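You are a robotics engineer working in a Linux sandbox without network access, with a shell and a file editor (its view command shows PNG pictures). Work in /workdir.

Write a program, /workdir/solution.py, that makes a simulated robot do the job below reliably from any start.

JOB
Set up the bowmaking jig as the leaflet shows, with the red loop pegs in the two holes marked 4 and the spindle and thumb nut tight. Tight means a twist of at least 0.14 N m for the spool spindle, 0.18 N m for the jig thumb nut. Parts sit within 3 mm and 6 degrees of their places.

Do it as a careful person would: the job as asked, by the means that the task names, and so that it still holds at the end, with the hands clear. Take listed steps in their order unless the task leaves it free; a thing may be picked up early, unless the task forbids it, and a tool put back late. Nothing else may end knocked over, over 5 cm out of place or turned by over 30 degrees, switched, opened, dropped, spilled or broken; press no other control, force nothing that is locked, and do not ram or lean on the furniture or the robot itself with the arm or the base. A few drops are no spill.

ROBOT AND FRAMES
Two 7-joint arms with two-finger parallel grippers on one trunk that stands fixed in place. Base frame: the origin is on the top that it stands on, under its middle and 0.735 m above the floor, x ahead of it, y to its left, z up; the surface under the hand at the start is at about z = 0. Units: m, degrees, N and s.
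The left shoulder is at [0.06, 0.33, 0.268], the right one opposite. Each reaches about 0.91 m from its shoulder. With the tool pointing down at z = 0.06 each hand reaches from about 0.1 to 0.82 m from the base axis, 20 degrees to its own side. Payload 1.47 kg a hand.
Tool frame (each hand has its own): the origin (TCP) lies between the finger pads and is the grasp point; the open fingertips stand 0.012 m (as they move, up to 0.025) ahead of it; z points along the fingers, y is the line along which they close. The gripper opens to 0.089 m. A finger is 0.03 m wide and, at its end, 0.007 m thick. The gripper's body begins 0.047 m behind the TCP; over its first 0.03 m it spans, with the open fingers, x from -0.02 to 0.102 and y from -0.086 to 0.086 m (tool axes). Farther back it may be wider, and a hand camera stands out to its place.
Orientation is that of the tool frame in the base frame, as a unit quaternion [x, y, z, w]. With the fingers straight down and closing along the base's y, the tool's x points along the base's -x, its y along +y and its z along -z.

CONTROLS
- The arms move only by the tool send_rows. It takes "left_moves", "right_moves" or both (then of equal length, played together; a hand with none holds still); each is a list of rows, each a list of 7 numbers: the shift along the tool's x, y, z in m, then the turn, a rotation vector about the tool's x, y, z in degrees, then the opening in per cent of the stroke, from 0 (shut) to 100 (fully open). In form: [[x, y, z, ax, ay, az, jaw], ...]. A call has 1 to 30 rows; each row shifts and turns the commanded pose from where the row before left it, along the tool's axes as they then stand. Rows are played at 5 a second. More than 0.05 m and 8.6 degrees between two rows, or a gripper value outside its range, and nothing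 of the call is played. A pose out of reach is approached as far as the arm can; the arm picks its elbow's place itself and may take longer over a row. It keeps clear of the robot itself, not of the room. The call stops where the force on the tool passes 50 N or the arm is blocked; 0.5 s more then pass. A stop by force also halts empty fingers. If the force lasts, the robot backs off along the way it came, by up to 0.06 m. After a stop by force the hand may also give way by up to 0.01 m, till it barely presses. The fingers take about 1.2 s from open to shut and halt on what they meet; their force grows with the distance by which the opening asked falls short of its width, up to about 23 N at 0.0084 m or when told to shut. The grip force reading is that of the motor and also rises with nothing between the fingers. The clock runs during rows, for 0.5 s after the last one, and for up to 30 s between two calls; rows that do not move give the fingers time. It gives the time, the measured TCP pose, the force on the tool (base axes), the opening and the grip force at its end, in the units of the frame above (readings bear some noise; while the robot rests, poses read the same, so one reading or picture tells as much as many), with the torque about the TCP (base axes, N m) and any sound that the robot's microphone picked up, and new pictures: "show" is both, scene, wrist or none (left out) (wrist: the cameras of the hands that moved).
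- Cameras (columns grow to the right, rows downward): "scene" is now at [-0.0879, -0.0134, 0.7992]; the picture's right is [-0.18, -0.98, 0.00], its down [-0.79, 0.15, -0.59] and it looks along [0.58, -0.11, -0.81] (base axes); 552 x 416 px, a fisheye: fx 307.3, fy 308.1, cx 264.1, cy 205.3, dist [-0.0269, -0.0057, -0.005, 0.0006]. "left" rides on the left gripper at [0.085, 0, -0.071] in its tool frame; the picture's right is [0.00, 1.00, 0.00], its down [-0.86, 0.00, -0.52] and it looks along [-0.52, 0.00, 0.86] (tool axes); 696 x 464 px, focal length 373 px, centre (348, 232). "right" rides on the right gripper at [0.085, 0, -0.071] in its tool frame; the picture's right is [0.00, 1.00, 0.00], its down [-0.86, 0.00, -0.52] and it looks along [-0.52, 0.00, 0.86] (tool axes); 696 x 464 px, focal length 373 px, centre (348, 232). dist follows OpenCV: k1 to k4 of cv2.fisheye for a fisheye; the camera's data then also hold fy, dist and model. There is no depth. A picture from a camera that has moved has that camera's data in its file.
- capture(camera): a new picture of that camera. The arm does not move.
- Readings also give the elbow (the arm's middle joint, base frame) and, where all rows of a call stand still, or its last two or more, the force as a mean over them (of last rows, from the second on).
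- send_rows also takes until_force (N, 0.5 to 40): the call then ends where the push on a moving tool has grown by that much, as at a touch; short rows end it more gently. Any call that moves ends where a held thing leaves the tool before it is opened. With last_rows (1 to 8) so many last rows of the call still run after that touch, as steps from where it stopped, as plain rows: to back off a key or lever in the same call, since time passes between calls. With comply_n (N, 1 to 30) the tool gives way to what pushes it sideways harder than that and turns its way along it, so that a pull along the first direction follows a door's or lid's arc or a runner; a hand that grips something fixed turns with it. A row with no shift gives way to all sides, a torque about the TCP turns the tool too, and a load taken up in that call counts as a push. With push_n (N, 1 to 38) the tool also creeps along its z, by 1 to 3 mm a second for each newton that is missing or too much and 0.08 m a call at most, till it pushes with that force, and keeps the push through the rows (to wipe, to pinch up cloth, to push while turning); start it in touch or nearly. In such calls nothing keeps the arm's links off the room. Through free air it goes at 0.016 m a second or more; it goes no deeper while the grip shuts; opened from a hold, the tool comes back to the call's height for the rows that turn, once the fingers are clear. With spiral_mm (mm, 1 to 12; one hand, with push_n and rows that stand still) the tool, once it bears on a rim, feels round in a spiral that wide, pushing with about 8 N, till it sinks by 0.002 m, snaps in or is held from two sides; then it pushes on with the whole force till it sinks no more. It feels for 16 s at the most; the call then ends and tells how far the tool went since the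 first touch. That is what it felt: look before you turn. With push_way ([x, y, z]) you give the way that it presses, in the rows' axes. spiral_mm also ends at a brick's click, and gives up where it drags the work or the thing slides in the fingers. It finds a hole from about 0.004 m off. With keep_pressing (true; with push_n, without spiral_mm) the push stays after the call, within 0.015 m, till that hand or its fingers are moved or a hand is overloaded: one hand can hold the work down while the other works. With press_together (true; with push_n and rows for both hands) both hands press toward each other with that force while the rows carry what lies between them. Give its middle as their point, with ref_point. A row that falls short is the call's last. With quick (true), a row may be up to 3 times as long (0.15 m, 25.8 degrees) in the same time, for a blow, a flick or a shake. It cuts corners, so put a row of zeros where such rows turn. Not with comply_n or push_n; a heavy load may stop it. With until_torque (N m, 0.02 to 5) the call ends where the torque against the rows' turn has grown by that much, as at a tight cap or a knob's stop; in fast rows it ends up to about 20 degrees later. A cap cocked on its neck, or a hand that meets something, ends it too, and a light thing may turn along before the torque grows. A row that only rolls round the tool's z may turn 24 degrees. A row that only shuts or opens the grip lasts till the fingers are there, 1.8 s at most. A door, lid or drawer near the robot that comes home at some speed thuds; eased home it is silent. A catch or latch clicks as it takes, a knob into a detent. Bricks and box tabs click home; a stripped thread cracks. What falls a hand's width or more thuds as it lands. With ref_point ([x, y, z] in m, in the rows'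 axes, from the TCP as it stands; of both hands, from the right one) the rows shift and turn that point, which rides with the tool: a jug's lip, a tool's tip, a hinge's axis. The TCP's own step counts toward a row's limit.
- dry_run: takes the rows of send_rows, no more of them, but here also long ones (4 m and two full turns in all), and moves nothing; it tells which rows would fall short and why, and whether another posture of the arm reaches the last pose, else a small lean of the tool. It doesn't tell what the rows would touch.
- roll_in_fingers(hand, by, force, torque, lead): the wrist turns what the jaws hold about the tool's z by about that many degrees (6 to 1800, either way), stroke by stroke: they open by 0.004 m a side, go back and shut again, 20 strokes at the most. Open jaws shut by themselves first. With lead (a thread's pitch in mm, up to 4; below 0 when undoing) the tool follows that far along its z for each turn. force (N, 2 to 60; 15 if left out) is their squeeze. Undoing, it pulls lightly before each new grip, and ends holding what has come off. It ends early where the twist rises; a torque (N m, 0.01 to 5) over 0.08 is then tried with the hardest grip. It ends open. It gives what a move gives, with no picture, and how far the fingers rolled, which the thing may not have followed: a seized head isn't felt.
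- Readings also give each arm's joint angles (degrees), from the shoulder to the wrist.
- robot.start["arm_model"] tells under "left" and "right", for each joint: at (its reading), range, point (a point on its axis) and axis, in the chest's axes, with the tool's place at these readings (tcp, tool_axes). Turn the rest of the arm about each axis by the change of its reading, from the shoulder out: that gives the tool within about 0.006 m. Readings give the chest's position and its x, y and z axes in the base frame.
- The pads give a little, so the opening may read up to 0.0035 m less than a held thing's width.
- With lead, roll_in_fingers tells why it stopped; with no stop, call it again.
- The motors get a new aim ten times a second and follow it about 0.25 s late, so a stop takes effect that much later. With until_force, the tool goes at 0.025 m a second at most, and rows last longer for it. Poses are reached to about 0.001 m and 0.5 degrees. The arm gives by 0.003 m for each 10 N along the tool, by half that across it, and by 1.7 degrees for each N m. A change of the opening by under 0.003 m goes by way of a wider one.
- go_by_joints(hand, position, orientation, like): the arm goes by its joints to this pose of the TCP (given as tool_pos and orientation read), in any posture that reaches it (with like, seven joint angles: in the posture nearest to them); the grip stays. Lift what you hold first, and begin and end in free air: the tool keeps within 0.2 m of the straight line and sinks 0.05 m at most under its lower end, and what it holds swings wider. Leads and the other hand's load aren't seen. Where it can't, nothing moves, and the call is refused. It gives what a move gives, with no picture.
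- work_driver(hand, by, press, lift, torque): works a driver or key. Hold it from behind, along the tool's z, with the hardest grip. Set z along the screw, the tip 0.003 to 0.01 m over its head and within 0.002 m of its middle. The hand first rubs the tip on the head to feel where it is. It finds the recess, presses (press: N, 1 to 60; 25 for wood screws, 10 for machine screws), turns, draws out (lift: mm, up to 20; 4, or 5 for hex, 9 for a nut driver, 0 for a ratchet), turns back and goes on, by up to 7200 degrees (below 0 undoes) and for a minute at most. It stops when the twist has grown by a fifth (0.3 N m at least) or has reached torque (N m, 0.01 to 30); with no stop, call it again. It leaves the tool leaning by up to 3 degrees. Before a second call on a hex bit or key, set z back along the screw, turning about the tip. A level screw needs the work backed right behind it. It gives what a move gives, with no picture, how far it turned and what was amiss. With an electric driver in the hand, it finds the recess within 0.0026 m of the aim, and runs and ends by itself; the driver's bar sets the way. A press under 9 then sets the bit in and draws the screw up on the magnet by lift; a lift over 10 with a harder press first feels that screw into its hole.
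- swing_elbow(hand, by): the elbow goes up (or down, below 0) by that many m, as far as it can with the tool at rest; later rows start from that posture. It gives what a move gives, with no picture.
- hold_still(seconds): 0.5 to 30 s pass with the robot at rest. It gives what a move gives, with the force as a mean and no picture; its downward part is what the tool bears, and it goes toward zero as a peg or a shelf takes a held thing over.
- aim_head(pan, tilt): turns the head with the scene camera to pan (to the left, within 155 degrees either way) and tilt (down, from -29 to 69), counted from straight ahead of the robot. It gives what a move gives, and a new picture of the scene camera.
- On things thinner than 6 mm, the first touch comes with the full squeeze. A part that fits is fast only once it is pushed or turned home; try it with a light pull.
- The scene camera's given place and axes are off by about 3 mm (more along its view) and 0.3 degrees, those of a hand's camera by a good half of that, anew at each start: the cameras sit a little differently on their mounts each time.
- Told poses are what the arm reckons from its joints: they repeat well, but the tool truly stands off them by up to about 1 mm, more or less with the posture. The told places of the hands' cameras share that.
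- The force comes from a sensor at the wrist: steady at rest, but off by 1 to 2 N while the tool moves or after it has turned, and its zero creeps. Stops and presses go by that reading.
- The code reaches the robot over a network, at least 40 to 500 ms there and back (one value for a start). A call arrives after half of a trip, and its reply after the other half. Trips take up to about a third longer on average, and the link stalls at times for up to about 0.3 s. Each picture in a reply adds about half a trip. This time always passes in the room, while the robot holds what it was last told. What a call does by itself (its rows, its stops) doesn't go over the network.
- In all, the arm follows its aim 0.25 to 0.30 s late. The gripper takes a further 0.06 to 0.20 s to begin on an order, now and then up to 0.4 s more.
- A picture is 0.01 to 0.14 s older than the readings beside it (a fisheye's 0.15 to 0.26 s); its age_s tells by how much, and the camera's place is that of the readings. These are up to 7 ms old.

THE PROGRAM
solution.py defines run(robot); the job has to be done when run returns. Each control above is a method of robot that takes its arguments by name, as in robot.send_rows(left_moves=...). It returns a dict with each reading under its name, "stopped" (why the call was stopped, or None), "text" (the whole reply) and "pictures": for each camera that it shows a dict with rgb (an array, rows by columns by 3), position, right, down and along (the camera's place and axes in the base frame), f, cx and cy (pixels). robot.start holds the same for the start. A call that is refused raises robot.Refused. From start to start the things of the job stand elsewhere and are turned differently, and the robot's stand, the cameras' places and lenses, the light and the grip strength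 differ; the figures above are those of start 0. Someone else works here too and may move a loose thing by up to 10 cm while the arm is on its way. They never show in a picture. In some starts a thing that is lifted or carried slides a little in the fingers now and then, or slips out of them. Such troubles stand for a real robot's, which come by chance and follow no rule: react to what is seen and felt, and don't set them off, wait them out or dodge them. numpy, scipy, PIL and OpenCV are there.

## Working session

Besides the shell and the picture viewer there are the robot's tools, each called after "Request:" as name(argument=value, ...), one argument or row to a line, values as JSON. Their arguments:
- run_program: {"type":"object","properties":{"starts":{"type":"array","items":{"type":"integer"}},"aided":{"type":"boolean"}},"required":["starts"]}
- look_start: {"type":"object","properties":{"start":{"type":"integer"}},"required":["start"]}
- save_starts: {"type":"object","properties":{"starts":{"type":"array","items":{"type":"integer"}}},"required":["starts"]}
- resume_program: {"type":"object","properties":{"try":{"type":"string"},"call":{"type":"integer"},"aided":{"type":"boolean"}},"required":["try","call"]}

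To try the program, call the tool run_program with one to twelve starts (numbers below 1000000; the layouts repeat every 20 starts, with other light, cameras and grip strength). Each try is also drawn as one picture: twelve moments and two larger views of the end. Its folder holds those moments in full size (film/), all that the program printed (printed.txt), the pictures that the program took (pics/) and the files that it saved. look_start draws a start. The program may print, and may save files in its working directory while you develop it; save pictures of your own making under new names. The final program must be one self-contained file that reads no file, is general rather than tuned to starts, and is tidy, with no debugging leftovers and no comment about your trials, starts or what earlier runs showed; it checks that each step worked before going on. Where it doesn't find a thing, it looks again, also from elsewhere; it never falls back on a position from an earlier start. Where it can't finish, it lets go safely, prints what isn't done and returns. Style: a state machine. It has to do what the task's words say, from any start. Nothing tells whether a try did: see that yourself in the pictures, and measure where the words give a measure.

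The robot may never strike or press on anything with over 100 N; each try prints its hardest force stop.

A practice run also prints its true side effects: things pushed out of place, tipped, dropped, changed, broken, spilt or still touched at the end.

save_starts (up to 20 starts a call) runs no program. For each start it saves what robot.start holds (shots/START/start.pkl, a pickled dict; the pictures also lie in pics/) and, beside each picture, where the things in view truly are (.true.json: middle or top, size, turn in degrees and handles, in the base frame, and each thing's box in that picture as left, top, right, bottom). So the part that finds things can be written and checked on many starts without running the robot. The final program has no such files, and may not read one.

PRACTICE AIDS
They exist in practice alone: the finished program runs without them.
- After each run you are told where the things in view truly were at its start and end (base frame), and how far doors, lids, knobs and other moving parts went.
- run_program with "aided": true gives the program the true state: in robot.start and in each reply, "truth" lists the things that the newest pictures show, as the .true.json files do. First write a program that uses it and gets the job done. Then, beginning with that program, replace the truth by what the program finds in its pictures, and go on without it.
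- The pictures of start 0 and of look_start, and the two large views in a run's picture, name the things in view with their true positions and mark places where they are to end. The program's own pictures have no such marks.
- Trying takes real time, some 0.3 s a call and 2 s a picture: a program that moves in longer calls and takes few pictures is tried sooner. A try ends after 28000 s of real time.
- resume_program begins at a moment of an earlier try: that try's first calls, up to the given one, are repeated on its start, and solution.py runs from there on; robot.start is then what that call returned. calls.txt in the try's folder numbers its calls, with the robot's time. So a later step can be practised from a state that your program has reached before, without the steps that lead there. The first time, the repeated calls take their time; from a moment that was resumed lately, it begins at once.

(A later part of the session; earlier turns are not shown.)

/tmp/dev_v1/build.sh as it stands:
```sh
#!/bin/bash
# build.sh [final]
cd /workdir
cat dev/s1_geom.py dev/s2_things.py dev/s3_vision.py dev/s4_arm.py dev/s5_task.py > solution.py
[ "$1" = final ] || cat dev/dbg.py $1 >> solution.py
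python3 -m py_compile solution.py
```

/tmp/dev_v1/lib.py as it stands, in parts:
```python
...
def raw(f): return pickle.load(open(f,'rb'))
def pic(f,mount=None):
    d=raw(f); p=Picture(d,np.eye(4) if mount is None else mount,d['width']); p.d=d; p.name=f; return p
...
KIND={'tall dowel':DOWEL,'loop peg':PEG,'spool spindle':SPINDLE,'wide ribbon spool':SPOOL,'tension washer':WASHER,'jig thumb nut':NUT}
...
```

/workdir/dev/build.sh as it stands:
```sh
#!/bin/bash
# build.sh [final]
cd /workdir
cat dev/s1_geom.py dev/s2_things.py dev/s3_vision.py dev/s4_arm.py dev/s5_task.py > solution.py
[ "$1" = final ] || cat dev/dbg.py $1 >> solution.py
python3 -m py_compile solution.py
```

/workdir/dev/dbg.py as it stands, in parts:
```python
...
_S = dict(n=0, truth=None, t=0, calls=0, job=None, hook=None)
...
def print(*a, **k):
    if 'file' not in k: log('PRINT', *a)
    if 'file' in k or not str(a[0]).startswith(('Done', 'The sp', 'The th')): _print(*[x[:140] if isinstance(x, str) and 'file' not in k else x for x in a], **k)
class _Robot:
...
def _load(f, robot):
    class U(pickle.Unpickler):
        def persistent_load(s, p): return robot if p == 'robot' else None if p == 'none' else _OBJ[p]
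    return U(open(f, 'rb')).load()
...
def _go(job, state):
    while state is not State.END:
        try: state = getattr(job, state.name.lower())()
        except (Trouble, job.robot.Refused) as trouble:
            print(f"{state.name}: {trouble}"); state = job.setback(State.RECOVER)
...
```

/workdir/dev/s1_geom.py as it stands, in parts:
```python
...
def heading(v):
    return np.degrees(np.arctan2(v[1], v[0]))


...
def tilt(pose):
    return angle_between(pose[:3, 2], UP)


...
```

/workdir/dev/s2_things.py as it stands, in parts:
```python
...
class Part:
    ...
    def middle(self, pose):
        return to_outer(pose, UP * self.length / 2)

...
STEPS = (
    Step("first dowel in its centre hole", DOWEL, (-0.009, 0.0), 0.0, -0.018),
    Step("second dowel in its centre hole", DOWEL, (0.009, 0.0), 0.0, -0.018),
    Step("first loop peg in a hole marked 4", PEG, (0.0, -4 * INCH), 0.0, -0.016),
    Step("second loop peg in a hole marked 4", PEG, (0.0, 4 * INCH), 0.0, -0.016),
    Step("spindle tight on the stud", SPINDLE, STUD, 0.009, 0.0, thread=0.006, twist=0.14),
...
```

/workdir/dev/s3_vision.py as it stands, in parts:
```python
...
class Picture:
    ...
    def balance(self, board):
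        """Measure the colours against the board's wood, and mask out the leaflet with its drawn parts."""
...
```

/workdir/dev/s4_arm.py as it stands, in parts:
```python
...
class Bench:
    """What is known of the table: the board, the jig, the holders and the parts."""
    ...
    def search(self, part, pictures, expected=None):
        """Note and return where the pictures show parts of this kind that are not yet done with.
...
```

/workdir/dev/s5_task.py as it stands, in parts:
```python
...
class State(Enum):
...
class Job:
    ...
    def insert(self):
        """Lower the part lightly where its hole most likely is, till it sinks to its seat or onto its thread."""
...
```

```bash
cd /workdir/dev; sed -n 330,700p s5_task.py
```

```text
        """Look at a point with the empty hand; with `unlike`, go round it from where that picture was taken."""
        arm = self.arm
        for pose in viewpoints(arm, self.bench, point, away, unlike):
            with suppress(NoWay):
                if unlike is None:
                    arm.fly(pose)
                arm.travel(pose, self.bench.relief(0.012))
                return arm.look(self.bench.board)
        raise Trouble("there is no place to look from")

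    def sight(self, pictures):
        """Update the pose of the part at hand from these pictures; tells whether they show it."""
        bench, part = self.bench, self.step.part
        seen = min(bench.search(part, pictures, self.sighting), default=None,
                   key=lambda pose: np.linalg.norm(part.middle(pose) - part.middle(self.sighting)))
        if seen is None or colour_match(part, seen, pictures[-1:]) < 0.2:
            return False
        bench.note(part, [seen] + bench.loose[part])
        self.sighting, self.close_ups = seen, pictures
        return True

    def follow_jig(self, picture):
        """Update the jig's place from the holes in a picture taken over it."""
        covered = [step.spot for step in (*self.bench.done, self.step) if step]
        jig, clarity = fit_jig([picture], self.arm.jig, covered, [0.002, 0.002, 0, 0, 0, 0.4], 6)
        if clarity < 0.25:
            raise Trouble("the jig's holes are not where they were")
        self.arm.jig = self.bench.jig = jig

    def watch_load(self, picture):
        """Measure how the part sits in the fingers; the height of its foot is known."""
        arm, spread = self.arm, [0.0015, 0.0008, 0.0002, 0.3, 2, 0]
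        slides = np.array([0.0, -0.002, 0.002, -0.004, 0.004])
        poses, clarities = zip(*(fit_part(arm.load, arm.pose @ arm.held @ frame([x, 0, 0]), [picture], spread, 0.002)
                                 for x in slides))
        best = np.argmax(clarities - 45 * np.abs(slides))
        if clarities[best] > 0.35:
            arm.held = np.linalg.inv(arm.pose) @ poses[best]

    def seated(self, step, pictures):
        """Whether the pictures show the step's part on its seat."""
        seat = step.pose(self.arm.jig)
        starts = [shifted(seat, UP * rise) for rise in (0.0, 0.005, 0.01)]
        pose, quality = best_fit(step.part, starts, pictures, [0.0004, 0.0004, 0.003, 0.5, 0.5, 0], 0.002)
        return quality > 0.2 and distance(pose, seat) < 0.003

    def unseated(self, steps, point, away):
        """Those steps whose parts are off their seats. What one view leaves in doubt, a second one decides."""
        pictures = []
        while steps and len(pictures) < 2:
            pictures.append(self.view(point, away, *pictures))
            self.follow_jig(pictures[-1])
            steps = [step for step in steps if not self.seated(step, pictures)]
        return steps

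    # -- states

    def survey(self):
        """Picture the whole table with both hands, each time from other sides, and find the jig."""
        yaw = (0, 60, -60)[self.surveys % 3]
        self.surveys, self.overview = self.surveys + 1, []
        for arm in sorted(self.arms, key=lambda arm: arm is not self.arm):
            self.use(arm)
            for x, y in SURVEY_SPOTS:
                pose = frame([x, arm.sign * y, 0.32], tool_rotation(arm.sign * yaw, 15))
                if arm.can_reach(pose):
                    arm.fly(pose)
                    arm.set_opening(STROKE)
                    self.overview.append((arm, arm.look()))
        self.rough_jig = find_jig([picture for _, picture in self.overview])
        if self.rough_jig is None and self.bench is None:
            raise Trouble("the jig is not in sight")
        if self.bench is None:
            return State.CALIBRATE
        unmoved = self.rough_jig is None or all(alike(arm.jig, self.rough_jig, 0.003, 0.8) for arm in self.arms)
        return State.TAKE_STOCK if unmoved else State.CALIBRATE

    def calibrate(self):
        """See the jig from three sides with each hand, which tells both its place and how the camera sits."""
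        jig, covered = self.rough_jig, [step.spot for step in self.bench.done] if self.bench else []
        for arm in sorted(self.arms, key=lambda arm: arm is not self.arm):
            self.use(arm)
            bearing, pictures = arm.polar(jig)[0], []
            arm.fly(frame([*jig[:2, 3], FLIGHT_HEIGHT], tool_rotation(bearing - 120)))
            for twist, height in ((-120, 0.18), (0, 0.2), (120, 0.18)):
                arm.move(*arm.route(frame([*jig[:2, 3], height], tool_rotation(bearing + twist)), 0.0))
                pictures.append(arm.look())
            fitted, clarity = fit_jig_and_mount(pictures, jig, covered)
            if clarity < 0.25:
                raise Trouble("the jig is not where it was seen")
            arm.jig, arm.mount = fitted, pictures[0].mount
        if not alike(*(arm.jig for arm in self.arms), 0.004, 1.0):
            raise Trouble("the two hands see the jig in different places")
        self.bench = self.bench or Bench(self.arm.jig)
        self.bench.jig = self.arm.jig
        return State.TAKE_STOCK

    def take_stock(self):
        """Find the loose parts in the survey's pictures."""
        bench, pictures = self.bench, [picture for _, picture in self.overview]
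        for arm, picture in self.overview:
            picture.mount = arm.mount
            picture.balance(bench.board)
        for part in bench.loose:
            if bench.pending(part):
                bench.search(part, pictures)
        self.overview = []
        return State.CHOOSE

    def choose(self):
        """Take the next step's part: one that is on its spot already, else one that has fallen, else the nearest."""
        bench, step = self.bench, self.step
        if step is None:
            return State.INSPECT
        if not bench.loose[step.part]:
            raise Trouble(f"no {step.part.name} is in sight")
        for pose in sorted(bench.loose[step.part],
                           key=lambda at: (not step.holds(bench.jig, at), tilt(at) < 15, distance(at, bench.jig))):
            planner = Planner(bench, step, pose, self.shunned)
            if plan := planner.plan(self.arms) or planner.push(self.arms):
                self.sighting = pose
                self.use(plan.arm)
                return State.LOCATE
        self.shunned = []
        raise Trouble(f"the {step.part.name} cannot be gripped where it is")

    def locate(self):
        """Look at the part closely from two sides; it may have been moved since it was seen."""
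        arm, step, part = self.arm, self.step, self.step.part
        arm.set_opening(STROKE)
        first = self.view(part.middle(self.sighting), 0.3)
        if colour_match(part, self.sighting, [first]) < 0.2:
            self.sight([first])
        if not self.sight([first, self.view(part.middle(self.sighting), 0.23, unlike=first)]):
            raise Trouble(f"the {part.name} is not where it was seen")
        return State.CHECK if step.holds(arm.jig, self.sighting) and not step.thread else State.APPROACH

    def approach(self):
        """Bring the open hand over the best grasp that it can get to."""
        arm, relief = self.arm, self.bench.relief(0.012)
        planner = Planner(self.bench, self.step, self.sighting, self.shunned)
        for _ in range(MOST_GRASPS):
            self.plan = planner.plan([arm])
            if self.plan is None:
                break
            tool = self.heading_for = self.plan.grasp.tool
            rise = max(0.02, 0.014 - relief.gap(tool, np.vstack([open_hand(self.plan.grasp.width), hand_points(STROKE)])))
            with suppress(NoWay):
                arm.travel(shifted(tool, UP * rise), relief, tool)
                return State.PICK
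            self.shun(8)
        return self.setback(State.CHOOSE) if planner.plan(self.arms) else State.NUDGE

    def nudge(self):
        """Push the part gently with the shut fingers to where there is more room round it."""
        arm, part, relief = self.arm, self.step.part, self.bench.relief(0.012)
        push = Planner(self.bench, self.step, self.sighting, self.shunned).push([arm])
        if push is None:
            return self.setback(State.CHOOSE)
        self.heading_for, end = push.start, shifted(push.start, push.shift)
        arm.set_opening(0.0)
        above = shifted(push.start, UP * max(0.02, 0.014 - relief.gap(push.start, hand_points(0.0))))
        arm.travel(above, relief, push.start, end)
        arm.settle(above)
        if arm.feel_to(push.start, stride=0.002):
            raise Trouble("the fingers met something on the way down")
        arm.feel_to(end, stride=0.002, force=3)
        moved = arm.pose[:3, 3] - push.start[:3, 3]
        arm.move(shifted(arm.pose, -0.003 * unit(push.shift)))
        arm.rise(stride=0.02)
        self.shun(8)
        self.bench.forget(part, self.sighting)
        self.sighting = shifted(self.sighting, 0.7 * moved * [1, 1, 0])
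        return self.setback(State.LOCATE)

    def pick(self):
        """Look once more, close the fingers on the part and lift it."""
        arm, part, grasp = self.arm, self.step.part, self.plan.grasp
        in_sight = self.sight(self.close_ups + [arm.look(self.bench.board)])
        if not (in_sight and part.same_pose(self.sighting, grasp.pose)):
            self.heading_for = None
            arm.rise()
            return self.setback(State.LOCATE)
        correction = part.middle(self.sighting) - part.middle(grasp.pose)
        pose, tool = shifted(grasp.pose, correction), at_least(shifted(grasp.tool, correction), grasp.tool[2, 3] - 0.001)
        arm.set_opening(grasp.width + grasp.room)
        if arm.feel_to(shifted(tool, 0.006 * UP), force=5):
            raise Trouble("the fingers met something on the way down")
        arm.settle(shifted(tool, 0.006 * UP))
        if arm.feel_to(tool, stride=0.002):
            arm.move(shifted(arm.pose, 0.001 * UP))
        held = np.linalg.inv(arm.pose) @ pose
        arm.set_opening(0.0)
        if abs(arm.width - grasp.width) > 0.0035:
            raise Trouble(f"the fingers did not close on the {part.name}")
        self.bench.forget(part, self.sighting)
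        self.heading_for, self.misses = None, []
        if self.step.holds(arm.jig, pose):
            return State.SCREW
        if grasp.regular:  # the pads centre the part and turn it into their plane
            rotation = turn([0, 180 - lean_of(held), 0])
            held = frame(to_outer(held, UP * part.grip) * [1, 0, 1] - part.grip * rotation[:, 2], rotation)
        arm.load, arm.held, arm.grip_width = part, held, grasp.width
        arm.move(shifted(arm.pose, 0.002 * UP))
        if arm.feel_to(shifted(arm.pose, UP * (part.sunk + 0.015)), force=10):
            arm.let_go()
            raise Trouble(f"the {part.name} is stuck")
        return State.MEASURE if self.plan.to_seat else State.SET_DOWN

    def put_down(self, target, rotation):
        arm, part = self.arm, self.step.part
        tool = self.heading_for = tool_for(arm.held, rotation, target)
        arm.carry(shifted(tool, 0.02 * UP), self.bench.relief(0.012), tool)
        if not (arm.feel_to(shifted(tool, 0.005 * UP), stride=0.002)
                or arm.feel_to(shifted(tool, -0.008 * UP), stride=0.001)):
            raise Trouble("the board was not felt")
        arm.let_go()
        arm.move(shifted(arm.pose, 0.06 * UP), stride=0.015)
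        self.bench.note(part, [target] + self.bench.loose[part])
        self.heading_for = None

    def set_down(self):
        self.put_down(self.plan.target, self.plan.rotation)
        return self.setback(State.CHOOSE)

    def aim(self, height, offset=0.0):
        """The tool pose that has the held part's foot at this height over its hole, or beside it."""
        return tool_for(self.arm.held, self.plan.rotation, shifted(self.step.pose(self.arm.jig, height), offset))

    def foot(self):
        """The held part's foot against its spot on the jig's top."""
        return (self.arm.pose @ self.arm.held - self.step.pose(self.arm.jig, 0.0))[:3, 3]

    def measure(self):
        """Touch down beside the hole to learn the part's height in the fingers; then see part and jig together."""
        arm, entry, aside = self.arm, self.step.entry, PROBE_OFFSET * self.plan.rotation[:, 1]
        self.heading_for = self.aim(self.step.seat)
        arm.carry(self.aim(entry + 0.025, aside), self.bench.relief(0.012), self.heading_for)
        self.follow_jig(arm.look())
        if not (arm.feel_to(self.aim(entry + 0.007, aside), stride=0.0015, force=3)
                or arm.feel_to(self.aim(entry - 0.012, aside), stride=0.001, force=3)):
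            raise Trouble("the part touched nothing beside its hole")
        arm.held = np.linalg.inv(arm.pose) @ shifted(arm.pose @ arm.held, UP * (entry - self.foot()[2]))
        arm.move(shifted(arm.pose, 0.003 * UP))
        picture = arm.look()
        self.watch_load(picture)
        self.follow_jig(picture)
        return State.INSERT

    def insert(self):
        """Lower the part lightly where its hole most likely is, till it sinks to its seat or onto its thread."""
        arm, step = self.arm, self.step
        rest, start = step.seat + step.thread, step.entry
        for _ in range(TRIES_PER_MEASUREMENT):
            offset = next_aim(self.misses, self.plan.rotation)
            arm.move(self.aim(start + 0.003, offset), stride=0.005)
            arm.settle(self.aim(start + 0.002, offset))
            tried, height = self.foot() * [1, 1, 0], start + 0.001
            arm.ease_down(0.007, stride=0.0005)
            while rest + 0.0015 < self.foot()[2] < height - 0.0013:
                height = self.foot()[2]
                arm.ease_down(height - rest + 0.003, stride=0.0005 if height > start - 0.002 else 0.001)
            if self.foot()[2] <= rest + 0.0015:
                self.heading_for = None
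                if step.thread:
                    return State.SCREW
                arm.let_go()
                return State.CHECK
            self.misses.append(tried)
            start = min(step.entry, self.foot()[2] + 0.001) if step.part.bore else step.entry
            arm.move(shifted(arm.pose, UP * (start + 0.003 - self.foot()[2])), stride=0.005)
        if len(self.misses) >= MOST_MISSES:
            raise Trouble("the part does not go in")
        return State.MEASURE

    def screw(self):
        """Run the part down its thread till it resists."""
        self.arm.load = self.arm.held = None
        left = 360 * (1000 * self.step.thread / THREAD_PITCH_MM + 3)
        while left > 0:
            rolled, reason = self.arm.roll(1080, torque=0.1)
            if reason:
                return State.TIGHTEN
            left -= max(rolled, 180)
        raise Trouble("the thread does not take")

    def tighten(self):
        """Grip the part by its widest rim and turn it till it stands a twist well over the one asked for."""
        arm, step, part = self.arm, self.step, self.step.part
        if 2 * part.radius > part.width + 0.005:
            arm.set_opening(2 * part.radius + 0.01)
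            height = max(0.003 + fingertip(2 * part.radius), part.length - PALM + 0.002)
            if arm.feel_to(frame(step.pose(arm.jig, step.seat + height)[:3, 3], arm.pose[:3, :3]), stride=0.003):
                arm.move(shifted(arm.pose, 0.001 * UP))
        for margin in (0.07, 0.07, 0.06, 0.05, 0.04, 0.03, 0.03):
            rolled, reason = arm.roll(120, torque=step.twist + margin)
            if "torque asked for" in reason and rolled < 30:
                print(f"The {part.name} stands a twist of {step.twist + margin:.2f} N m.")
                return State.CHECK
        raise Trouble(f"the {part.name} does not get tight")

    def check(self):
        """Draw the hand up and see that the part sits on its seat."""
        arm, bench, step = self.arm, self.bench, self.step
        seat = step.pose(arm.jig)
        bench.note(step.part, [seat] + bench.loose[step.part])
        arm.rise(seat[2, 3] + step.part.length + 0.05, stride=0.015)
        arm.set_opening(STROKE)
        if self.unseated([step], step.part.middle(seat), 0.25):
            raise Trouble(f"the {step.part.name} is not on its seat")
        bench.forget(step.part, seat)
        bench.done.append(step)
        self.shunned, self.setbacks = [], 0
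        print(f"Done: {step.name}.")
        return State.CHOOSE

    def inspect(self):
        """See that the dowels and the pegs still stand in their holes."""
        astray = self.unseated([step for step in STEPS if step.part.sunk], self.bench.jig[:3, 3] + 0.02 * UP, 0.3)
        self.bench.done = [step for step in STEPS if step not in astray]
        if astray:
            raise Trouble(f"a {astray[0].part.name} is no longer on its seat")
        return State.FINISH

    def recover(self):
        """Put down what the hand holds, draw it up and look over the table afresh."""
        arm = self.arm
        self.shun(25)
        if arm.load:
            grasp = Grasp(arm.pose @ arm.held, arm.pose, arm.grip_width)
            planner = Planner(self.bench, self.step, grasp.pose, self.shunned)
            placings = (planner.on_board(arm, grasp, lean) for _, lean in sorted(planner.ways_down(grasp)))
            if placing := next(filter(None, placings), None):
                self.put_down(*placing[1:])
        arm.release()
        return State.SURVEY

    def finish(self):
        for clear in (self.arm.release, self.arm.park):
            try:
                clear()
            except (Trouble, self.robot.Refused) as trouble:
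                print(f"FINISH: {trouble}")
        undone = [step.name for step in STEPS if not self.bench or step not in self.bench.done]
        print("Not done: " + "; ".join(undone) + "." if undone else "The jig is set up.")
        return State.END


def run(robot):
    Job(robot).run()
```

```bash
cd /workdir/dev; cat dbg.py drop.py x2.py lib.py ed.py; cat t/srch.py; cat t/lg.sh; ls t; ls ../runs
```

```text
# ---- development wrapper (not part of the final program)
import pickle, time, io, os
np.set_printoptions(suppress=True, linewidth=200)
_LOG = open('log.txt', 'w')
_KIND = {'tall dowel': DOWEL, 'loop peg': PEG, 'spool spindle': SPINDLE, 'wide ribbon spool': SPOOL, 'tension washer': WASHER, 'jig thumb nut': NUT}
_S = dict(n=0, truth=None, t=0, calls=0, job=None, hook=None)
def log(*a): print(f"[{_S['t']:.0f}s c{_S['calls']}]", *a, file=_LOG, flush=True)
_print = print
def print(*a, **k):
    if 'file' not in k: log('PRINT', *a)
    if 'file' in k or not str(a[0]).startswith(('Done', 'The sp', 'The th')): _print(*[x[:140] if isinstance(x, str) and 'file' not in k else x for x in a], **k)
class _Robot:
    def __init__(s, r): s.r = r; s.start = r.start; s.Refused = r.Refused
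    def __getattr__(s, n):
        def f(**k):
            rep = getattr(s.r, n)(**k); _S['calls'] += 1; _S['t'] = rep.get('time', _S['t'])
            if n == 'capture': _S['truth'] = rep.get('truth'); _S['data'] = rep['pictures'][k['camera']]
            if n == 'roll_in_fingers': log('  roll', k['torque'], [l for l in rep['text'].split('\n') if l.startswith(('fingers', 'stopped', 'strokes'))], rep[k['hand'] + '_tool_pos'], 'J7', rep[k['hand'] + '_joint angles'][6])
            if 'left_elbow' in rep and rep['left_elbow'][1] > 0.455 and _S['calls'] > 8: log('  ELBOW', rep['left_elbow'], rep['left_joint angles'])
            odd = [l[:90] for l in rep.get('text', '').split('\n') if any(w in l for w in ('sound', 'thud', 'click', 'crack', 'heard', 'slid', 'slip'))]
            if odd and n != 'roll_in_fingers' or any('crack' in l for l in odd): log('  NOTE', odd)
            return rep
        return f
def _true(part, near):
    ts = [t for t in _S['truth'] or [] if _KIND.get(t['name']) is part]
    if not ts: return ''
    t = min(ts, key=lambda t: np.linalg.norm(t['centre'] - near)); return f"e-t {((near - t['centre']) * 1000).round(1)} tilt {t['tilt']}"
def _wrap(cls, name, after):
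    f = getattr(cls, name)
    def g(self, *a, **k):
        t = time.process_time(); r = f(self, *a, **k); after(self, a, k, r, time.process_time() - t); return r
    setattr(cls, name, g)
def _look(arm, a, k, r, dt):
    _S['n'] += 1; j = _S['job']; r.n = _S['n']
    pickle.dump(dict(_S['data'], truth=_S['truth'], tool=arm.pose, width=arm.width, side=arm.side, mount=arm.mount, jig=arm.jig, held=arm.held, state=_S['state'],
                     step=j.bench and j.step and STEPS.index(j.step), board=j.bench and j.bench.board), open(f"p{_S['n']:03}.pkl", 'wb'))
    log(f"  look p{_S['n']:03}", arm.side, arm.pose[:3, 3].round(3), 'J', arm.read('joint angles').round(0).astype(int))
_wrap(Arm, 'look', _look)
_wrap(Arm, 'feel_to', lambda arm, a, k, r, dt: r and log('  touch', ((arm.pose[:3, 3] - a[0][:3, 3]) * 1000).round(1), 'z', arm.pose[2, 3].round(4), 'foot', arm.load and (_S['job'].foot() * 1000).round(1), 'F', arm.read('wrist_force')))
_wrap(Arm, 'travel', lambda arm, a, k, r, dt: log('  travelled', arm.pose[:3, 3].round(3), 'F', arm.read('wrist_force')))
_wrap(Arm, 'ease_down', lambda arm, a, k, r, dt: log('  ease', round(a[0] * 1000, 1), 'foot', (_S['job'].foot() * 1000).round(1), 'F', arm.read('wrist_force'), 'stop' if arm.reply['stopped'] else ''))
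_wrap(Arm, 'objection', lambda arm, a, k, r, dt: r and log('  objection', a[-1][:3, 3].round(3), f'yaw {tool_yaw(a[-1]):.0f} tilt {180 - tilt(a[-1]):.0f}', len(a), r[r.find('('):][:70]))
NoWay.__init__ = lambda s, a: log('  noway', str(a)[:50])
_wrap(Arm, 'set_opening', lambda arm, a, k, r, dt: a[0] == 0 and log('  shut', arm.width, arm.read('grip_force')))
_wrap(Bench, 'search', lambda b, a, k, r, dt: log('  search', a[0].name, _S.pop('found', ''), [f"{a[0].middle(p).round(3)} t{tilt(p):.0f} {_true(a[0], a[0].middle(p))}" for p in r], f'{dt:.1f}s'))
_wrap(Planner, 'plan', lambda s, a, k, r, dt: log('  plan', r and (r.arm.side, f'yaw {tool_yaw(r.grasp.tool):.0f} tilt {180 - tilt(r.grasp.tool):.0f} w{r.grasp.width*1000:.0f}+{r.grasp.room*1000:.0f}', 'grip', (to_outer(r.grasp.held, UP * s.part.grip) * 1000).round().tolist(), bool(r.to_seat), r.target[:3, 3].round(3).tolist(), f'yaw {tool_yaw(frame(UP, r.rotation)):.0f} tilt {180 - tilt(frame(UP, r.rotation)):.0f}'), f'{dt:.1f}s'))
_wrap(Planner, 'push', lambda s, a, k, r, dt: log('  push', r and (r.arm.side, r.start[:3, 3].round(3), f'yaw {tool_yaw(r.start):.0f}', r.shift.round(3)), f'{dt:.1f}s'))
_wrap(Job, 'watch_load', lambda j, a, k, r, dt: log('  held', (j.arm.held[:3, 3] * 1000).round(1), f'lean {lean_of(j.arm.held):.1f}', _true(j.arm.load, j.arm.load.middle(j.arm.pose @ j.arm.held))))
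_wrap(Job, 'follow_jig', lambda j, a, k, r, dt: log('  jig', _S.pop('jf'), (j.arm.jig[:3, 3] * 1000).round(1), round(heading(j.arm.jig[:, 0]), 2)))
_wrap(Job, 'seated', lambda j, a, k, r, dt: log('  seated', a[0].part.name, r, 'q', round(float(_S['bf'][1]), 2), ((_S['bf'][0] - a[0].pose(j.arm.jig))[:3, 3] * 1000).round(1), _true(a[0].part, a[0].part.middle(a[0].pose(j.arm.jig)))))
_wrap(Job, 'calibrate', lambda j, a, k, r, dt: [log('  cal', m.side, (m.jig[:3, 3] * 1000).round(1), (m.mount[:3, 3] * 1000).round(1)) for m in j.arms])
_REG = {id(o): i for i, o in enumerate([*STEPS, *_KIND.values(), Arm, Bench, Plan, Job, Grasp, Push])}
_OBJ = [*STEPS, *_KIND.values(), Arm, Bench, Plan, Job, Grasp, Push]
class _P(pickle.Pickler):
    def persistent_id(s, o):
        if isinstance(o, _Robot): return 'robot'
        if isinstance(o, Picture): return 'none'
        return _REG.get(id(o))
def _save(job, s):
    if s.name in ('CHOOSE', 'APPROACH', 'INSERT', 'MEASURE', 'SCREW', 'TIGHTEN', 'CHECK', 'RECOVER', 'SET_DOWN', 'LOCATE', 'NUDGE'):
        for a in job.arms: a.reply = {k: v for k, v in a.reply.items() if k not in ('pictures', 'truth')}
        _P(open(f"st_{_S['calls']:04}_{s.name}.pk", 'wb')).dump(job)
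def _load(f, robot):
    class U(pickle.Unpickler):
        def persistent_load(s, p): return robot if p == 'robot' else None if p == 'none' else _OBJ[p]
    return U(open(f, 'rb')).load()
for _s in State:
    if _s is not State.END:
        def _mk(f, s):
            def g(self):
                _S['state'] = s.name; log(s.name, self.bench and self.step and self.step.part.name or ''); _save(self, s)
                if _S['hook']: _S['hook'](self, s)
                return f(self)
            return g
        setattr(Job, _s.name.lower(), _mk(getattr(Job, _s.name.lower()), _s))
_fj, _fp, _bf = fit_jig, find_parts, best_fit
def fit_jig(*a, **k):
    r = _fj(*a, **k); _S['jf'] = round(r[1], 2)
    if len(a[0]) > 1 or r[1] < 0.3: log(f'  jigfit {r[1]:.2f}')
    return r
def find_parts(*a, **k):
    r = _fp(*a, **k); _S['found'] = [round(float(q), 2) for p, q in r]; return r
def best_fit(*a, **k):
    r = _S['bf'] = _bf(*a, **k); return r
def _go(job, state):
    while state is not State.END:
        try: state = getattr(job, state.name.lower())()
        except (Trouble, job.robot.Refused) as trouble:
            print(f"{state.name}: {trouble}"); state = job.setback(State.RECOVER)
def run(robot):
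    _S['job'] = Job(_Robot(robot)); _S['job'].run()

# practice only: let the part go somewhere on its way, to exercise the recovery
_G = dict(rng=None, dropped={}, p=dict(rod=0.85, ring=0.4))
_send, _carry = Arm.send, Arm.carry
def _carry2(arm, goal, relief, *onward):
    j = _S['job']; k = STEPS.index(j.step); g = _G['rng']
    if k not in _G['dropped'] and _S['state'] == 'MEASURE':
        _G['dropped'][k] = True
        if g.random() < _G['p']['ring' if arm.load.bore else 'rod']:
            path = arm.way(goal, relief, onward); cut = int(g.uniform(0.0, 1.0) * len(path))
            arm.move(path[0]); rows = arm.rows(path[:cut + 3], 0.04)
            for r in rows[-3:]: r[6] = min(100, 100 * (arm.width + 0.008) / STROKE)
            part = arm.load; arm.load = arm.held = None; arm.opening = rows[-1][6] * STROKE / 100
            _send(arm, rows + [[0] * 6 + [rows[-1][6]]] * 3)
            log('DROP', part.name, arm.pose[:3, 3].round(3))
            raise Trouble('DROPPED ' + part.name)
    return _carry(arm, goal, relief, *onward)
Arm.carry = _carry2
def run(robot):
    _G['rng'] = np.random.default_rng(int(robot.start['pictures']['scene']['rgb'].sum()))
    _S['job'] = Job(_Robot(robot)); _S['job'].run()
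def run(robot):
    r=_Robot(robot); job=_S['job']=_load('/workdir/runs/016_start26/st_0279_SET_DOWN.pk',r)
    for a in job.arms: a.reply=robot.start
    job.shunned=[]
    def hook(j,s):
        if s is State.SCREW: raise SystemExit
    _S['hook']=hook
    try: _go(job,State.SET_DOWN)
    except SystemExit: pass
import sys,pickle,glob,os,time
sys.path.insert(0,'/workdir/dev')
exec(''.join(open('/workdir/dev/'+f).read() for f in ('s1_geom.py','s2_things.py','s3_vision.py','s4_arm.py','s5_task.py')),globals())
np.set_printoptions(suppress=True,linewidth=200)
RUNS=sorted(glob.glob('/workdir/runs/01[01]_start*'))
def raw(f): return pickle.load(open(f,'rb'))
def pic(f,mount=None):
    d=raw(f); p=Picture(d,np.eye(4) if mount is None else mount,d['width']); p.d=d; p.name=f; return p
def truejig(r):
    t=[t for f in glob.glob(r+'/survey*.pkl') for t in raw(f)['truth'] if t['name']=='bowmaking jig'][0]
    return np.array([t['centre'][0],t['centre'][1]+0.04,0.036])
def mounts(): return pickle.load(open('/workdir/dev/mounts.pk','rb'))
def draw(p,sets=(),c=None,s=None,out=400,mask=True,label=''):
    """crop of size s around pixel c with outline point sets drawn"""
    h,w=p.rgb.shape[:2]
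    if c is None: c=(w/2,h/2); k=out/w; size=(out,int(h*k))
    else: k=out/s; size=(out,out)
    M=np.array([[k,0,size[0]/2-c[0]*k],[0,k,size[1]/2-c[1]*k]])
    im=255*(np.clip(p.rgb,0,255)/255)**0.75
    if mask: im=im+(1-p.clear)[...,None]*np.array([0,0,60.])
    im=np.clip(cv2.warpAffine(im.astype(np.float32),M,size,flags=cv2.INTER_CUBIC),0,255).astype(np.uint8)
    for pts,col in zip(sets,[(0,255,255),(255,0,255),(255,255,0),(0,255,0),(255,0,0),(255,255,255)]*9):
        for u in p.project(pts)@M[:,:2].T+M[:,2]:
            if np.abs(u).max()<1e4: cv2.circle(im,(int(u[0]*8),int(u[1]*8)),6,col,-1,cv2.LINE_AA,3)
    cv2.putText(im,label,(2,12),0,0.42,(255,255,255),1)
    return im
def sheet(ims,cols,f='/tmp/m.png'):
    h=max(i.shape[0] for i in ims); ims=[np.pad(i,((0,h-i.shape[0]),(0,0),(0,0))) for i in ims]
    ims=ims+[ims[0]*0]*(-len(ims)%cols)
    cv2.imwrite(f,np.vstack([np.hstack(ims[i:i+cols]) for i in range(0,len(ims),cols)])[...,::-1])
KIND={'tall dowel':DOWEL,'loop peg':PEG,'spool spindle':SPINDLE,'wide ribbon spool':SPOOL,'tension washer':WASHER,'jig thumb nut':NUT}
def allpics(pat='*'):
    M=mounts()
    for r in RUNS:
        for f in sorted(glob.glob(r+f'/{pat}.pkl')):
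            if 'scene' in f or 'tmp' in f: continue
            p=pic(f,M[r,raw(f)['side']]); p.jig=M[r]; p.short=f.split('start')[-1][:-4]; yield p
def sub(f,a,b):
    f='/workdir/dev/'+f; s=open(f).read(); assert s.count(a)==1,(f,a,s.count(a)); open(f,'w').write(s.replace(a,b))
def between(f,a,b,new):
    f='/workdir/dev/'+f; s=open(f).read(); assert s.count(a)==1,(f,a,s.count(a)); i=s.index(a); j=s.index(b,i) if b else len(s); open(f,'w').write(s[:i]+new+s[j:])
G,T,V,A,K='s1_geom.py','s2_things.py','s3_vision.py','s4_arm.py','s5_task.py'
import sys; sys.path.insert(0,'/workdir/dev')
import lib; from lib import *
from multiprocessing import Pool
CAL=pickle.load(open('/workdir/dev/cal.pk','rb'))
fp=lib.find_parts; last={}
def f(*a):
    r=fp(*a); last['q']=[round(float(q),2) for p,q in r]; return r
lib.find_parts=f
def one(r):
    P=[pic(f'{r}/p{i:03}.pkl') for i in range(1,7)]; b=Bench(CAL[r,'right'][0]); s=r[-12:]
    for p in P: p.mount=CAL[r,p.d['side']][1]; p.balance(b.board)
    for part in b.loose:
        b.search(part,P); T=[t for p in P for t in p.d['truth'] if KIND.get(t['name']) is part]
        e=[round(min(np.linalg.norm(part.middle(x)-t['centre']) for t in T)*1000) for x in b.loose[part]]
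        bad=len(e)<len(b.pending(part)) or max(e)>6
        s+=f" {part.name[-3:]}{last['q']}{e}{' BAD' if bad else ''}"
    return s
if __name__=='__main__':
    for s in Pool(2).imap(one,sorted(glob.glob('/workdir/runs/01[35]_start*'))): print(s,flush=True)
#!/bin/bash
# lg.sh RUN FROM TO : condensed log between call numbers
awk -v a=$2 -v b=$3 '{c=$2; gsub(/[c\]]/,"",c); if (c+0>=a && c+0<=b) print}' /workdir/runs/$1/log.txt | grep -v "look p.* 0.32 *\]" | grep -v "travelled\|roll\|noway" | awk '/objection/{k=$4$5$6$7$8$9; if(k==p) next; p=k} {print}' | sed 's/the arm would meet//; s/  */ /g' | cut -c1-${4:-170}
cal.py
chain.py
fall.py
held.py
lg.sh
loc.py
moved.py
plan.py
seat.py
show.py
srch.py
st.py
stat.py
t1.py
t2.py
t3.py
t4.py
t5.py
tilted.py
002_start6
003_start0
004_start0
005_start0
006_start0
007_start0
008_start0
009_start10
009_start11
009_start13
009_start16
009_start25
009_start4
009_start42
009_start6
010_start10
011_start11
011_start16
011_start25
011_start4
011_start42
011_start6
011_start68
012_start0
012_start1
013_start11
013_start16
013_start19
013_start2
013_start21
013_start27
013_start3
013_start33
013_start4
013_start5
013_start6
013_start8
014_start21
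015_start10
015_start12
015_start14
015_start15
015_start24
015_start26
015_start31
015_start36
015_start41
015_start53
015_start7
015_start9
016_start17
016_start18
016_start24
016_start25
016_start26
016_start28
016_start39
016_start41
016_start44
016_start53
017_start28
018_start28
019_start26
020_start20
020_start22
020_start23
020_start30
020_start45
020_start46
020_start48
020_start51
020_start56
020_start59
020_start61
020_start64
021_start66
021_start81
021_start84
022_start100
022_start102
022_start103
022_start107
022_start109
022_start112
022_start113
022_start116
```

```bash
cd /workdir/dev; export OMP_NUM_THREADS=1 OPENBLAS_NUM_THREADS=1; grep -n "DROP\|look p02[0-9]\|look p03[0-2]\|search dowel\|RECOVER\|TAKE_STOCK" ../runs/022_start113/log.txt | cut -c1-170 | head -40; ls ../runs/022_start113/*.pk | head -40; cat t/plan.py; cat t/show.py
```

```text
21:[90s c50] TAKE_STOCK dowel
22:[90s c50]   search dowel [0.39, 0.29, 0.08] ['[0.431 0.31  0.07 ] t0 e-t [-0.1  0.2 -1.7] tilt 0', '[0.432 0.25  0.071] t0 e-t [ 1.2 -0.4 -0.6] tilt 0'] 13.0s
35:[138s c62]   search dowel [0.41, 0.4] ['[0.431 0.309 0.072] t0 e-t [ 0.5 -1.  -0.2] tilt 0', '[0.432 0.249 0.072] t0 e-t [ 0.8 -0.9  0. ] tilt 0'] 2.3s
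41:[147s c66]   search dowel [0.42, 0.4] ['[0.431 0.31  0.071] t0 e-t [ 0.1 -0.3 -0.9] tilt 0', '[0.431 0.25  0.071] t0 e-t [ 0.1 -0.4 -0.7] tilt 0'] 3.3s
56:[217s c101]   look p020 left [0.404 0.062 0.221] J [ 38  -6   0 125   0  61  83]
64:[224s c106]   look p021 left [0.481 0.36  0.256] J [ -3 -10  -1 123   0  67  41]
66:[232s c110]   look p022 left [0.456 0.285 0.197] J [  8 -12  -2 135  -1  57 -38]
67:[232s c110]   search dowel [0.42] ['[0.431 0.31  0.071] t0 e-t [ 0.1 -0.2 -1. ] tilt 0'] 1.8s
72:[240s c114]   look p023 left [0.436 0.31  0.171] J [  2 -14   1 141   0  52   3]
73:[240s c114]   search dowel [0.42] ['[0.431 0.31  0.071] t0 e-t [ 0.1 -0.3 -0.7] tilt 0'] 5.2s
77:[267s c125] DROP dowel [0.436 0.125 0.251]
78:[267s c125] PRINT MEASURE: DROPPED dowel
79:[267s c125] RECOVER dowel
81:[273s c130]   look p024 left [0.56 0.27 0.32] J [  2   1  11 103 -15  72  78]
82:[277s c133]   look p025 left [0.45 0.29 0.32] J [ 13 -21   1 125 -15  72  78]
83:[280s c136]   look p026 left [0.28 0.27 0.32] J [ 33 -52  -1 143 -16  89  93]
84:[284s c139]   look p027 left [0.36 0.08 0.32] J [ 45 -14   3 117 -14  82 110]
85:[294s c144]   look p028 right [ 0.559 -0.271  0.32 ] J [  6   0   8 103 -15  72  77]
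86:[298s c147]   look p029 right [ 0.45  -0.289  0.32 ] J [ 13 -21   1 125 -15  73  78]
87:[302s c150]   look p030 right [ 0.281 -0.269  0.32 ] J [ 33 -52  -1 143 -16  89  93]
88:[306s c153]   look p031 right [ 0.361 -0.081  0.32 ] J [ 46 -14   2 117 -14  82 110]
89:[306s c153] TAKE_STOCK dowel
90:[306s c153]   search dowel [0.06] [] 7.9s
98:[306s c153] RECOVER dowel
100:[343s c156]   look p032 right [ 0.56  -0.271  0.32 ] J [ 17  -2 -15 107  13  68 -62]
108:[377s c179] TAKE_STOCK dowel
109:[377s c179]   search dowel [0.1] [] 9.2s
117:[377s c179] RECOVER dowel
127:[442s c205] TAKE_STOCK dowel
128:[442s c205]   search dowel [0.22, 0.21] [] 17.1s
136:[442s c205] RECOVER dowel
146:[508s c231] TAKE_STOCK dowel
147:[508s c231]   search dowel [0.06] [] 9.6s
155:[508s c231] RECOVER dowel
165:[576s c257] TAKE_STOCK dowel
166:[576s c257]   search dowel [0.1] [] 9.8s
174:[576s c257] RECOVER dowel
184:[642s c283] TAKE_STOCK dowel
185:[642s c283]   search dowel [0.21] [] 22.9s
193:[642s c283] RECOVER dowel
../runs/022_start113/st_0050_CHOOSE.pk
../runs/022_start113/st_0053_LOCATE.pk
../runs/022_start113/st_0062_APPROACH.pk
../runs/022_start113/st_0076_MEASURE.pk
../runs/022_start113/st_0085_INSERT.pk
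../runs/022_start113/st_0093_CHECK.pk
../runs/022_start113/st_0101_CHOOSE.pk
../runs/022_start113/st_0101_LOCATE.pk
../runs/022_start113/st_0110_APPROACH.pk
../runs/022_start113/st_0122_MEASURE.pk
../runs/022_start113/st_0125_RECOVER.pk
../runs/022_start113/st_0153_CHOOSE.pk
../runs/022_start113/st_0153_RECOVER.pk
../runs/022_start113/st_0179_CHOOSE.pk
../runs/022_start113/st_0179_RECOVER.pk
../runs/022_start113/st_0205_CHOOSE.pk
../runs/022_start113/st_0205_RECOVER.pk
../runs/022_start113/st_0231_CHOOSE.pk
../runs/022_start113/st_0231_RECOVER.pk
../runs/022_start113/st_0257_CHOOSE.pk
../runs/022_start113/st_0257_RECOVER.pk
../runs/022_start113/st_0283_CHOOSE.pk
../runs/022_start113/st_0283_RECOVER.pk
../runs/022_start113/st_0332_CHOOSE.pk
../runs/022_start113/st_0332_RECOVER.pk
../runs/022_start113/st_0359_CHOOSE.pk
../runs/022_start113/st_0359_RECOVER.pk
../runs/022_start113/st_0385_CHOOSE.pk
../runs/022_start113/st_0385_RECOVER.pk
../runs/022_start113/st_0411_CHOOSE.pk
../runs/022_start113/st_0411_RECOVER.pk
../runs/022_start113/st_0437_CHOOSE.pk
../runs/022_start113/st_0437_RECOVER.pk
../runs/022_start113/st_0463_CHOOSE.pk
sys=__import__('sys'); sys.path.insert(0,'/workdir/dev')
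from lib import *
import json
class R: pass
for s in map(int,sys.argv[1:]):
    r=R(); r.start=raw(f'/workdir/shots/{s}/start.pkl')
    T={(t['name'],tuple(t['centre'])):t for f in glob.glob(f'/workdir/shots/{s}/pics/*.true.json') for t in json.load(open(f))['things']}.values()
    j=[t for t in T if t['name']=='bowmaking jig'][0]['centre']; jig=frame([j[0],j[1]+.04,JIG_TOP])
    arms=[Arm(r,'right'),Arm(r,'left')]; b=Bench(jig)
    for a in arms: a.jig=jig
    for t in T:
        if t['name'] in KIND:
            P=KIND[t['name']]; b.note(P,b.loose[P]+[P.placed(np.array(t["centre"]),turn([0,-t["tilt"],0]))])
    out=[]
    for st in STEPS:
        if not b.loose[st.part]: out.append('?'); b.done.append(st); continue
        pose=min(b.loose[st.part],key=lambda p:distance(p,st.pose(jig))); t0=time.time()
        p=Planner(b,st,pose,[]).plan(arms)
        if p is None: out.append(f'{st.part.name} NONE {pose[:3,3].round(2)} {time.time()-t0:.0f}s')
        else:
            g=(to_outer(p.grasp.held,UP*st.part.grip)*1000).round().astype(int)
            v=next(viewpoints(p.arm,b,st.part.middle(pose),0.3),None)
            out.append(f"{st.part.name[:4]} {p.arm.side[0]} {tool_yaw(p.grasp.tool):.0f}/{180-tilt(p.grasp.tool):.0f} g{g[0]},{g[2]}>"+('' if p.to_seat else f'TABLE{p.target[:2,3].round(2)}t{tilt(p.target):.0f} ')+f"{tool_yaw(frame(UP,p.rotation)):.0f}/{180-tilt(frame(UP,p.rotation)):.0f}"+(f' {time.time()-t0:.0f}s' if time.time()-t0>4 else '')+(' NOVIEW' if v is None else ''))
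        b.forget(st.part,pose); b.done.append(st)
    print(s,' | '.join(out),flush=True)
sys=__import__('sys'); sys.path.insert(0,'/workdir/dev')
from lib import *
# show.py run size out n n n ... : crop round the held part / TCP with outlines
run,size,out=sys.argv[1],int(sys.argv[2]),int(sys.argv[3]); ims=[]
for a in sys.argv[4:]:
    n,*k=a.split(':'); f=f'/workdir/runs/{run}/p{int(n):03}.pkl'; d=raw(f); p=pic(f,d['mount']); sets=[]; c=None
    if d['jig'] is not None: sets.append(to_outer(d['jig'],np.vstack([circle([x,y,0],r,0.003)[0] for x,y,r in JIG_HOLES])))
    if k:
        part=globals()[k[0]]; 
        if d['held'] is not None: pose=d['tool']@d['held']; sets.append(part_outline(part,pose,p.eye,0)[0]); c=p.project(pose[:3,3])
        else:
            ts=[t for t in d['truth'] if KIND.get(t['name']) is part]; cs=[p.project(np.array(t['centre'])) for t in ts]; c=min(cs,key=lambda c:np.linalg.norm(c-p.centre))
    ims.append(draw(p,sets,c if size else None,size,out,label=a))
sheet(ims,min(len(ims),1600//out))
```

```bash
cd /workdir/dev; awk 'length>120 {print FILENAME": "FNR": "length}' s*.py; grep -n "DROP\|RECOVER\|TAKE_STOCK\|PRINT" ../runs/022_start102/log.txt | cut -c1-170 | head -40; grep -n "DROP\|RECOVER\|PRINT\|SET_DOWN" ../runs/022_start116/log.txt | cut -c1-170 | head -40
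```

```text
s5_task.py: 239: 121
s5_task.py: 476: 122
s5_task.py: 514: 121
21:[78s c50] TAKE_STOCK dowel
44:[155s c76] DROP dowel [0.469 0.046 0.153]
45:[155s c76] PRINT MEASURE: DROPPED dowel
46:[155s c76] RECOVER dowel
56:[191s c105] TAKE_STOCK dowel
79:[277s c134] PRINT MEASURE: something is in the way across
80:[277s c134] RECOVER dowel
92:[324s c169] TAKE_STOCK dowel
130:[434s c215] PRINT Done: first dowel in its centre hole.
132:[434s c215] PRINT CHOOSE: no dowel is in sight
133:[434s c215] RECOVER dowel
143:[464s c241] TAKE_STOCK dowel
151:[464s c241] PRINT CHOOSE: no dowel is in sight
152:[464s c241] RECOVER dowel
162:[525s c267] TAKE_STOCK dowel
170:[525s c267] PRINT CHOOSE: no dowel is in sight
171:[525s c267] RECOVER dowel
181:[586s c293] TAKE_STOCK dowel
189:[586s c293] PRINT CHOOSE: no dowel is in sight
190:[586s c293] RECOVER dowel
200:[644s c319] TAKE_STOCK dowel
216:[688s c328] PRINT LOCATE: the dowel is not where it was seen
217:[688s c328] RECOVER dowel
227:[721s c355] TAKE_STOCK dowel
235:[721s c355] PRINT CHOOSE: no dowel is in sight
236:[721s c355] RECOVER dowel
246:[784s c381] TAKE_STOCK dowel
254:[784s c381] PRINT CHOOSE: no dowel is in sight
255:[784s c381] RECOVER dowel
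265:[841s c407] TAKE_STOCK dowel
273:[841s c407] PRINT CHOOSE: no dowel is in sight
274:[841s c407] RECOVER dowel
284:[901s c433] TAKE_STOCK dowel
292:[901s c433] PRINT CHOOSE: no dowel is in sight
293:[901s c433] RECOVER dowel
303:[964s c459] TAKE_STOCK dowel
311:[964s c459] PRINT CHOOSE: no dowel is in sight
312:[964s c459] RECOVER dowel
322:[1024s c485] TAKE_STOCK dowel
330:[1024s c485] PRINT CHOOSE: no dowel is in sight
44:[160s c79] DROP dowel [0.384 0.139 0.161]
45:[160s c79] PRINT MEASURE: DROPPED dowel
46:[160s c79] RECOVER dowel
94:[308s c156] PRINT Done: first dowel in its centre hole.
112:[353s c182] DROP dowel [0.444 0.263 0.249]
113:[353s c182] PRINT MEASURE: DROPPED dowel
114:[353s c182] RECOVER dowel
146:[463s c235] SET_DOWN dowel
164:[523s c268] SET_DOWN dowel
182:[574s c295] SET_DOWN dowel
200:[628s c326] SET_DOWN dowel
218:[682s c357] SET_DOWN dowel
236:[736s c387] SET_DOWN dowel
254:[788s c416] SET_DOWN dowel
272:[841s c447] SET_DOWN dowel
290:[892s c474] SET_DOWN dowel
308:[946s c505] SET_DOWN dowel
326:[999s c532] SET_DOWN dowel
344:[1054s c563] SET_DOWN dowel
348:[1071s c572] PRINT Not done: second dowel in its centre hole; first loop peg in a hole marked 4; second loop peg in a hole marked 4; spindle tight on the stud; spool 
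```

```bash
cd /workdir/dev; export OMP_NUM_THREADS=1 OPENBLAS_NUM_THREADS=1; cat > t/foot.py <<'E'
import sys; sys.path.insert(0,'/workdir/dev')
import lib; from lib import *
run=sys.argv[1]; part=getattr(lib,sys.argv[2]); ndone=int(sys.argv[3])
fp=lib.find_parts; last={}
def f(*a):
    r=fp(*a); last['q']=[round(float(q),2) for p,q in r]; return r
lib.find_parts=f
for rng in sys.argv[4:]:
    a,b=map(int,rng.split('-'))
    P=[]
    for i in range(a,b+1):
        fn=f'/workdir/runs/{run}/p{i:03}.pkl'; d=raw(fn); P.append(pic(fn,d['mount']))
    bn=Bench(P[0].d['board']); bn.done=list(STEPS[:ndone])
    for p in P: p.balance(bn.board)
    t0=time.time(); r=bn.search(part,P)
    T={tuple(t['centre']) for p in P for t in p.d['truth'] if KIND.get(t['name']) is part}
    print(rng,last['q'],[(part.middle(x).round(3).tolist(),round(tilt(x)),round(heading(x[:3,2]))) for x in r],'true',T,f'{time.time()-t0:.0f}s',flush=True)
E
grep "look p" ../runs/022_start113/log.txt | sed -n 24,56p | awk '{print $4,$5}' | tr '\n' ' '; echo; python3 t/foot.py 022_start113 DOWEL 1 24-31 32-39 40-47
```

```text
p024 left p025 left p026 left p027 left p028 right p029 right p030 right p031 right p032 right p033 right p034 right p035 right p036 left p037 left p038 left p039 left p040 left p041 left p042 left p043 left p044 right p045 right p046 right p047 right p048 right p049 right p050 right p051 right p052 left p053 left p054 left p055 left p056 left 
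24-31 [0.6] [([0.534, 0.115, 0.014], 90, 90)] true {(0.531, 0.116, 0.014), (0.371, 0.03, 0.078)} 8s
32-39 [0.62, 0.1] [([0.533, 0.116, 0.014], 90, -90)] true {(0.531, 0.116, 0.014), (0.371, 0.03, 0.078)} 7s
40-47 [0.52] [([0.533, 0.116, 0.014], 90, 90)] true {(0.531, 0.116, 0.014), (0.371, 0.03, 0.078)} 10s
```

```bash
cd /workdir/dev; export OMP_NUM_THREADS=1 OPENBLAS_NUM_THREADS=1; grep "look p" ../runs/022_start102/log.txt | sed -n 30,70p | awk '{print $2,$4,$5}' | tr '\n' ' '; echo
cat > x3.py <<'E'
def run(robot):
    r=_Robot(robot); job=_S['job']=_load('/workdir/runs/022_start113/st_0125_RECOVER.pk',r)
    for a in job.arms: a.reply=robot.start
    job.bench.room=Bench(job.bench.board).room
    def hook(j,s):
        if j.step is STEPS[2]: raise SystemExit
    _S['hook']=hook
    try: _go(job,State.RECOVER)
    except SystemExit: pass
E
./build.sh dev/x3.py; sed -n 120,130p ../runs/022_start113/calls.txt | cut -c1-150
```

```text
c149] p030 left c152] p031 left c155] p032 left c160] p033 right c163] p034 right c166] p035 right c169] p036 right c174] p037 right c178] p038 right c182] p039 right c197] p040 right c202] p041 right c215] p042 right c218] p043 right c221] p044 right c224] p045 right c227] p046 right c232] p047 left c235] p048 left c238] p049 left c241] p050 left c244] p051 left c247] p052 left c250] p053 left c253] p054 left c258] p055 right c261] p056 right c264] p057 right c267] p058 right c270] p059 right c273] p060 right c276] p061 right c279] p062 right c284] p063 left c287] p064 left c290] p065 left c293] p066 left c296] p067 left c299] p068 left c302] p069 left c305] p070 left 
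120 257.2 s send_rows
121 258.4 s send_rows
122 261.3 s send_rows
123 261.7 s dry_run
124 263.3 s send_rows
125 266.8 s send_rows
126 268.2 s send_rows
127 270.3 s go_by_joints
128 272.1 s send_rows
129 273.4 s hold_still
130 273.7 s capture
```

Request:
resume_program(
  try="022_start113",
  call=125,
  aided=true,
)

```text
start 113: the program ran to its end; ended at 875 s after 243 calls; force stops 0; side effects: none; picture: runs/023_start113/film.png
truly, at the start (base frame, m): tall dowel middle [0.431, 0.31, 0.072], turned -90.0 degrees; tall dowel middle [0.431, 0.25, 0.072], turned -90.0 degrees; loop peg middle [0.261, 0.18, 0.047], turned -90.0 degrees; loop peg middle [0.261, 0.12, 0.047], turned -90.0 degrees; wide ribbon spool middle [0.179, -0.07, 0.03], turned 85.0 degrees; tension washer middle [0.236, -0.2, 0.014], turned -2.0 degrees; spool spindle middle [0.361, -0.394, 0.047], turned -9.0 degrees; jig thumb nut middle [0.185, 0.008, 0.015], turned 118.0 degrees; bowmaking jig middle [0.38, -0.01, 0.027], turned -90.0 degrees; jig project board middle [0.448, -0.01, 0.015], turned -90.0 degrees; leaflet middle [0.634, -0.01, 0.142], turned -90.0 degrees
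truly, at the end (base frame, m): tall dowel middle [0.532, 0.125, 0.014], turned 0.0 degrees; tall dowel middle [0.371, 0.03, 0.078], turned -75.0 degrees; loop peg middle [0.261, 0.18, 0.047], turned -90.0 degrees; loop peg middle [0.261, 0.12, 0.047], turned -90.0 degrees; wide ribbon spool middle [0.179, -0.07, 0.03], turned 85.0 degrees; tension washer middle [0.236, -0.2, 0.014], turned -2.0 degrees; spool spindle middle [0.361, -0.394, 0.047], turned -9.0 degrees; jig thumb nut middle [0.185, 0.008, 0.015], turned 118.0 degrees; thin jute mesh roll middle [0.588, 0.57, 0.031], turned 0.0 degrees
CHOOSE: the dowel cannot be gripped where it is
CHOOSE: the dowel cannot be gripped where it is
Not done: second dowel in its centre hole; first loop peg in a hole marked 4; second loop peg in a hole marked 4; spindle tight on the stud;
```

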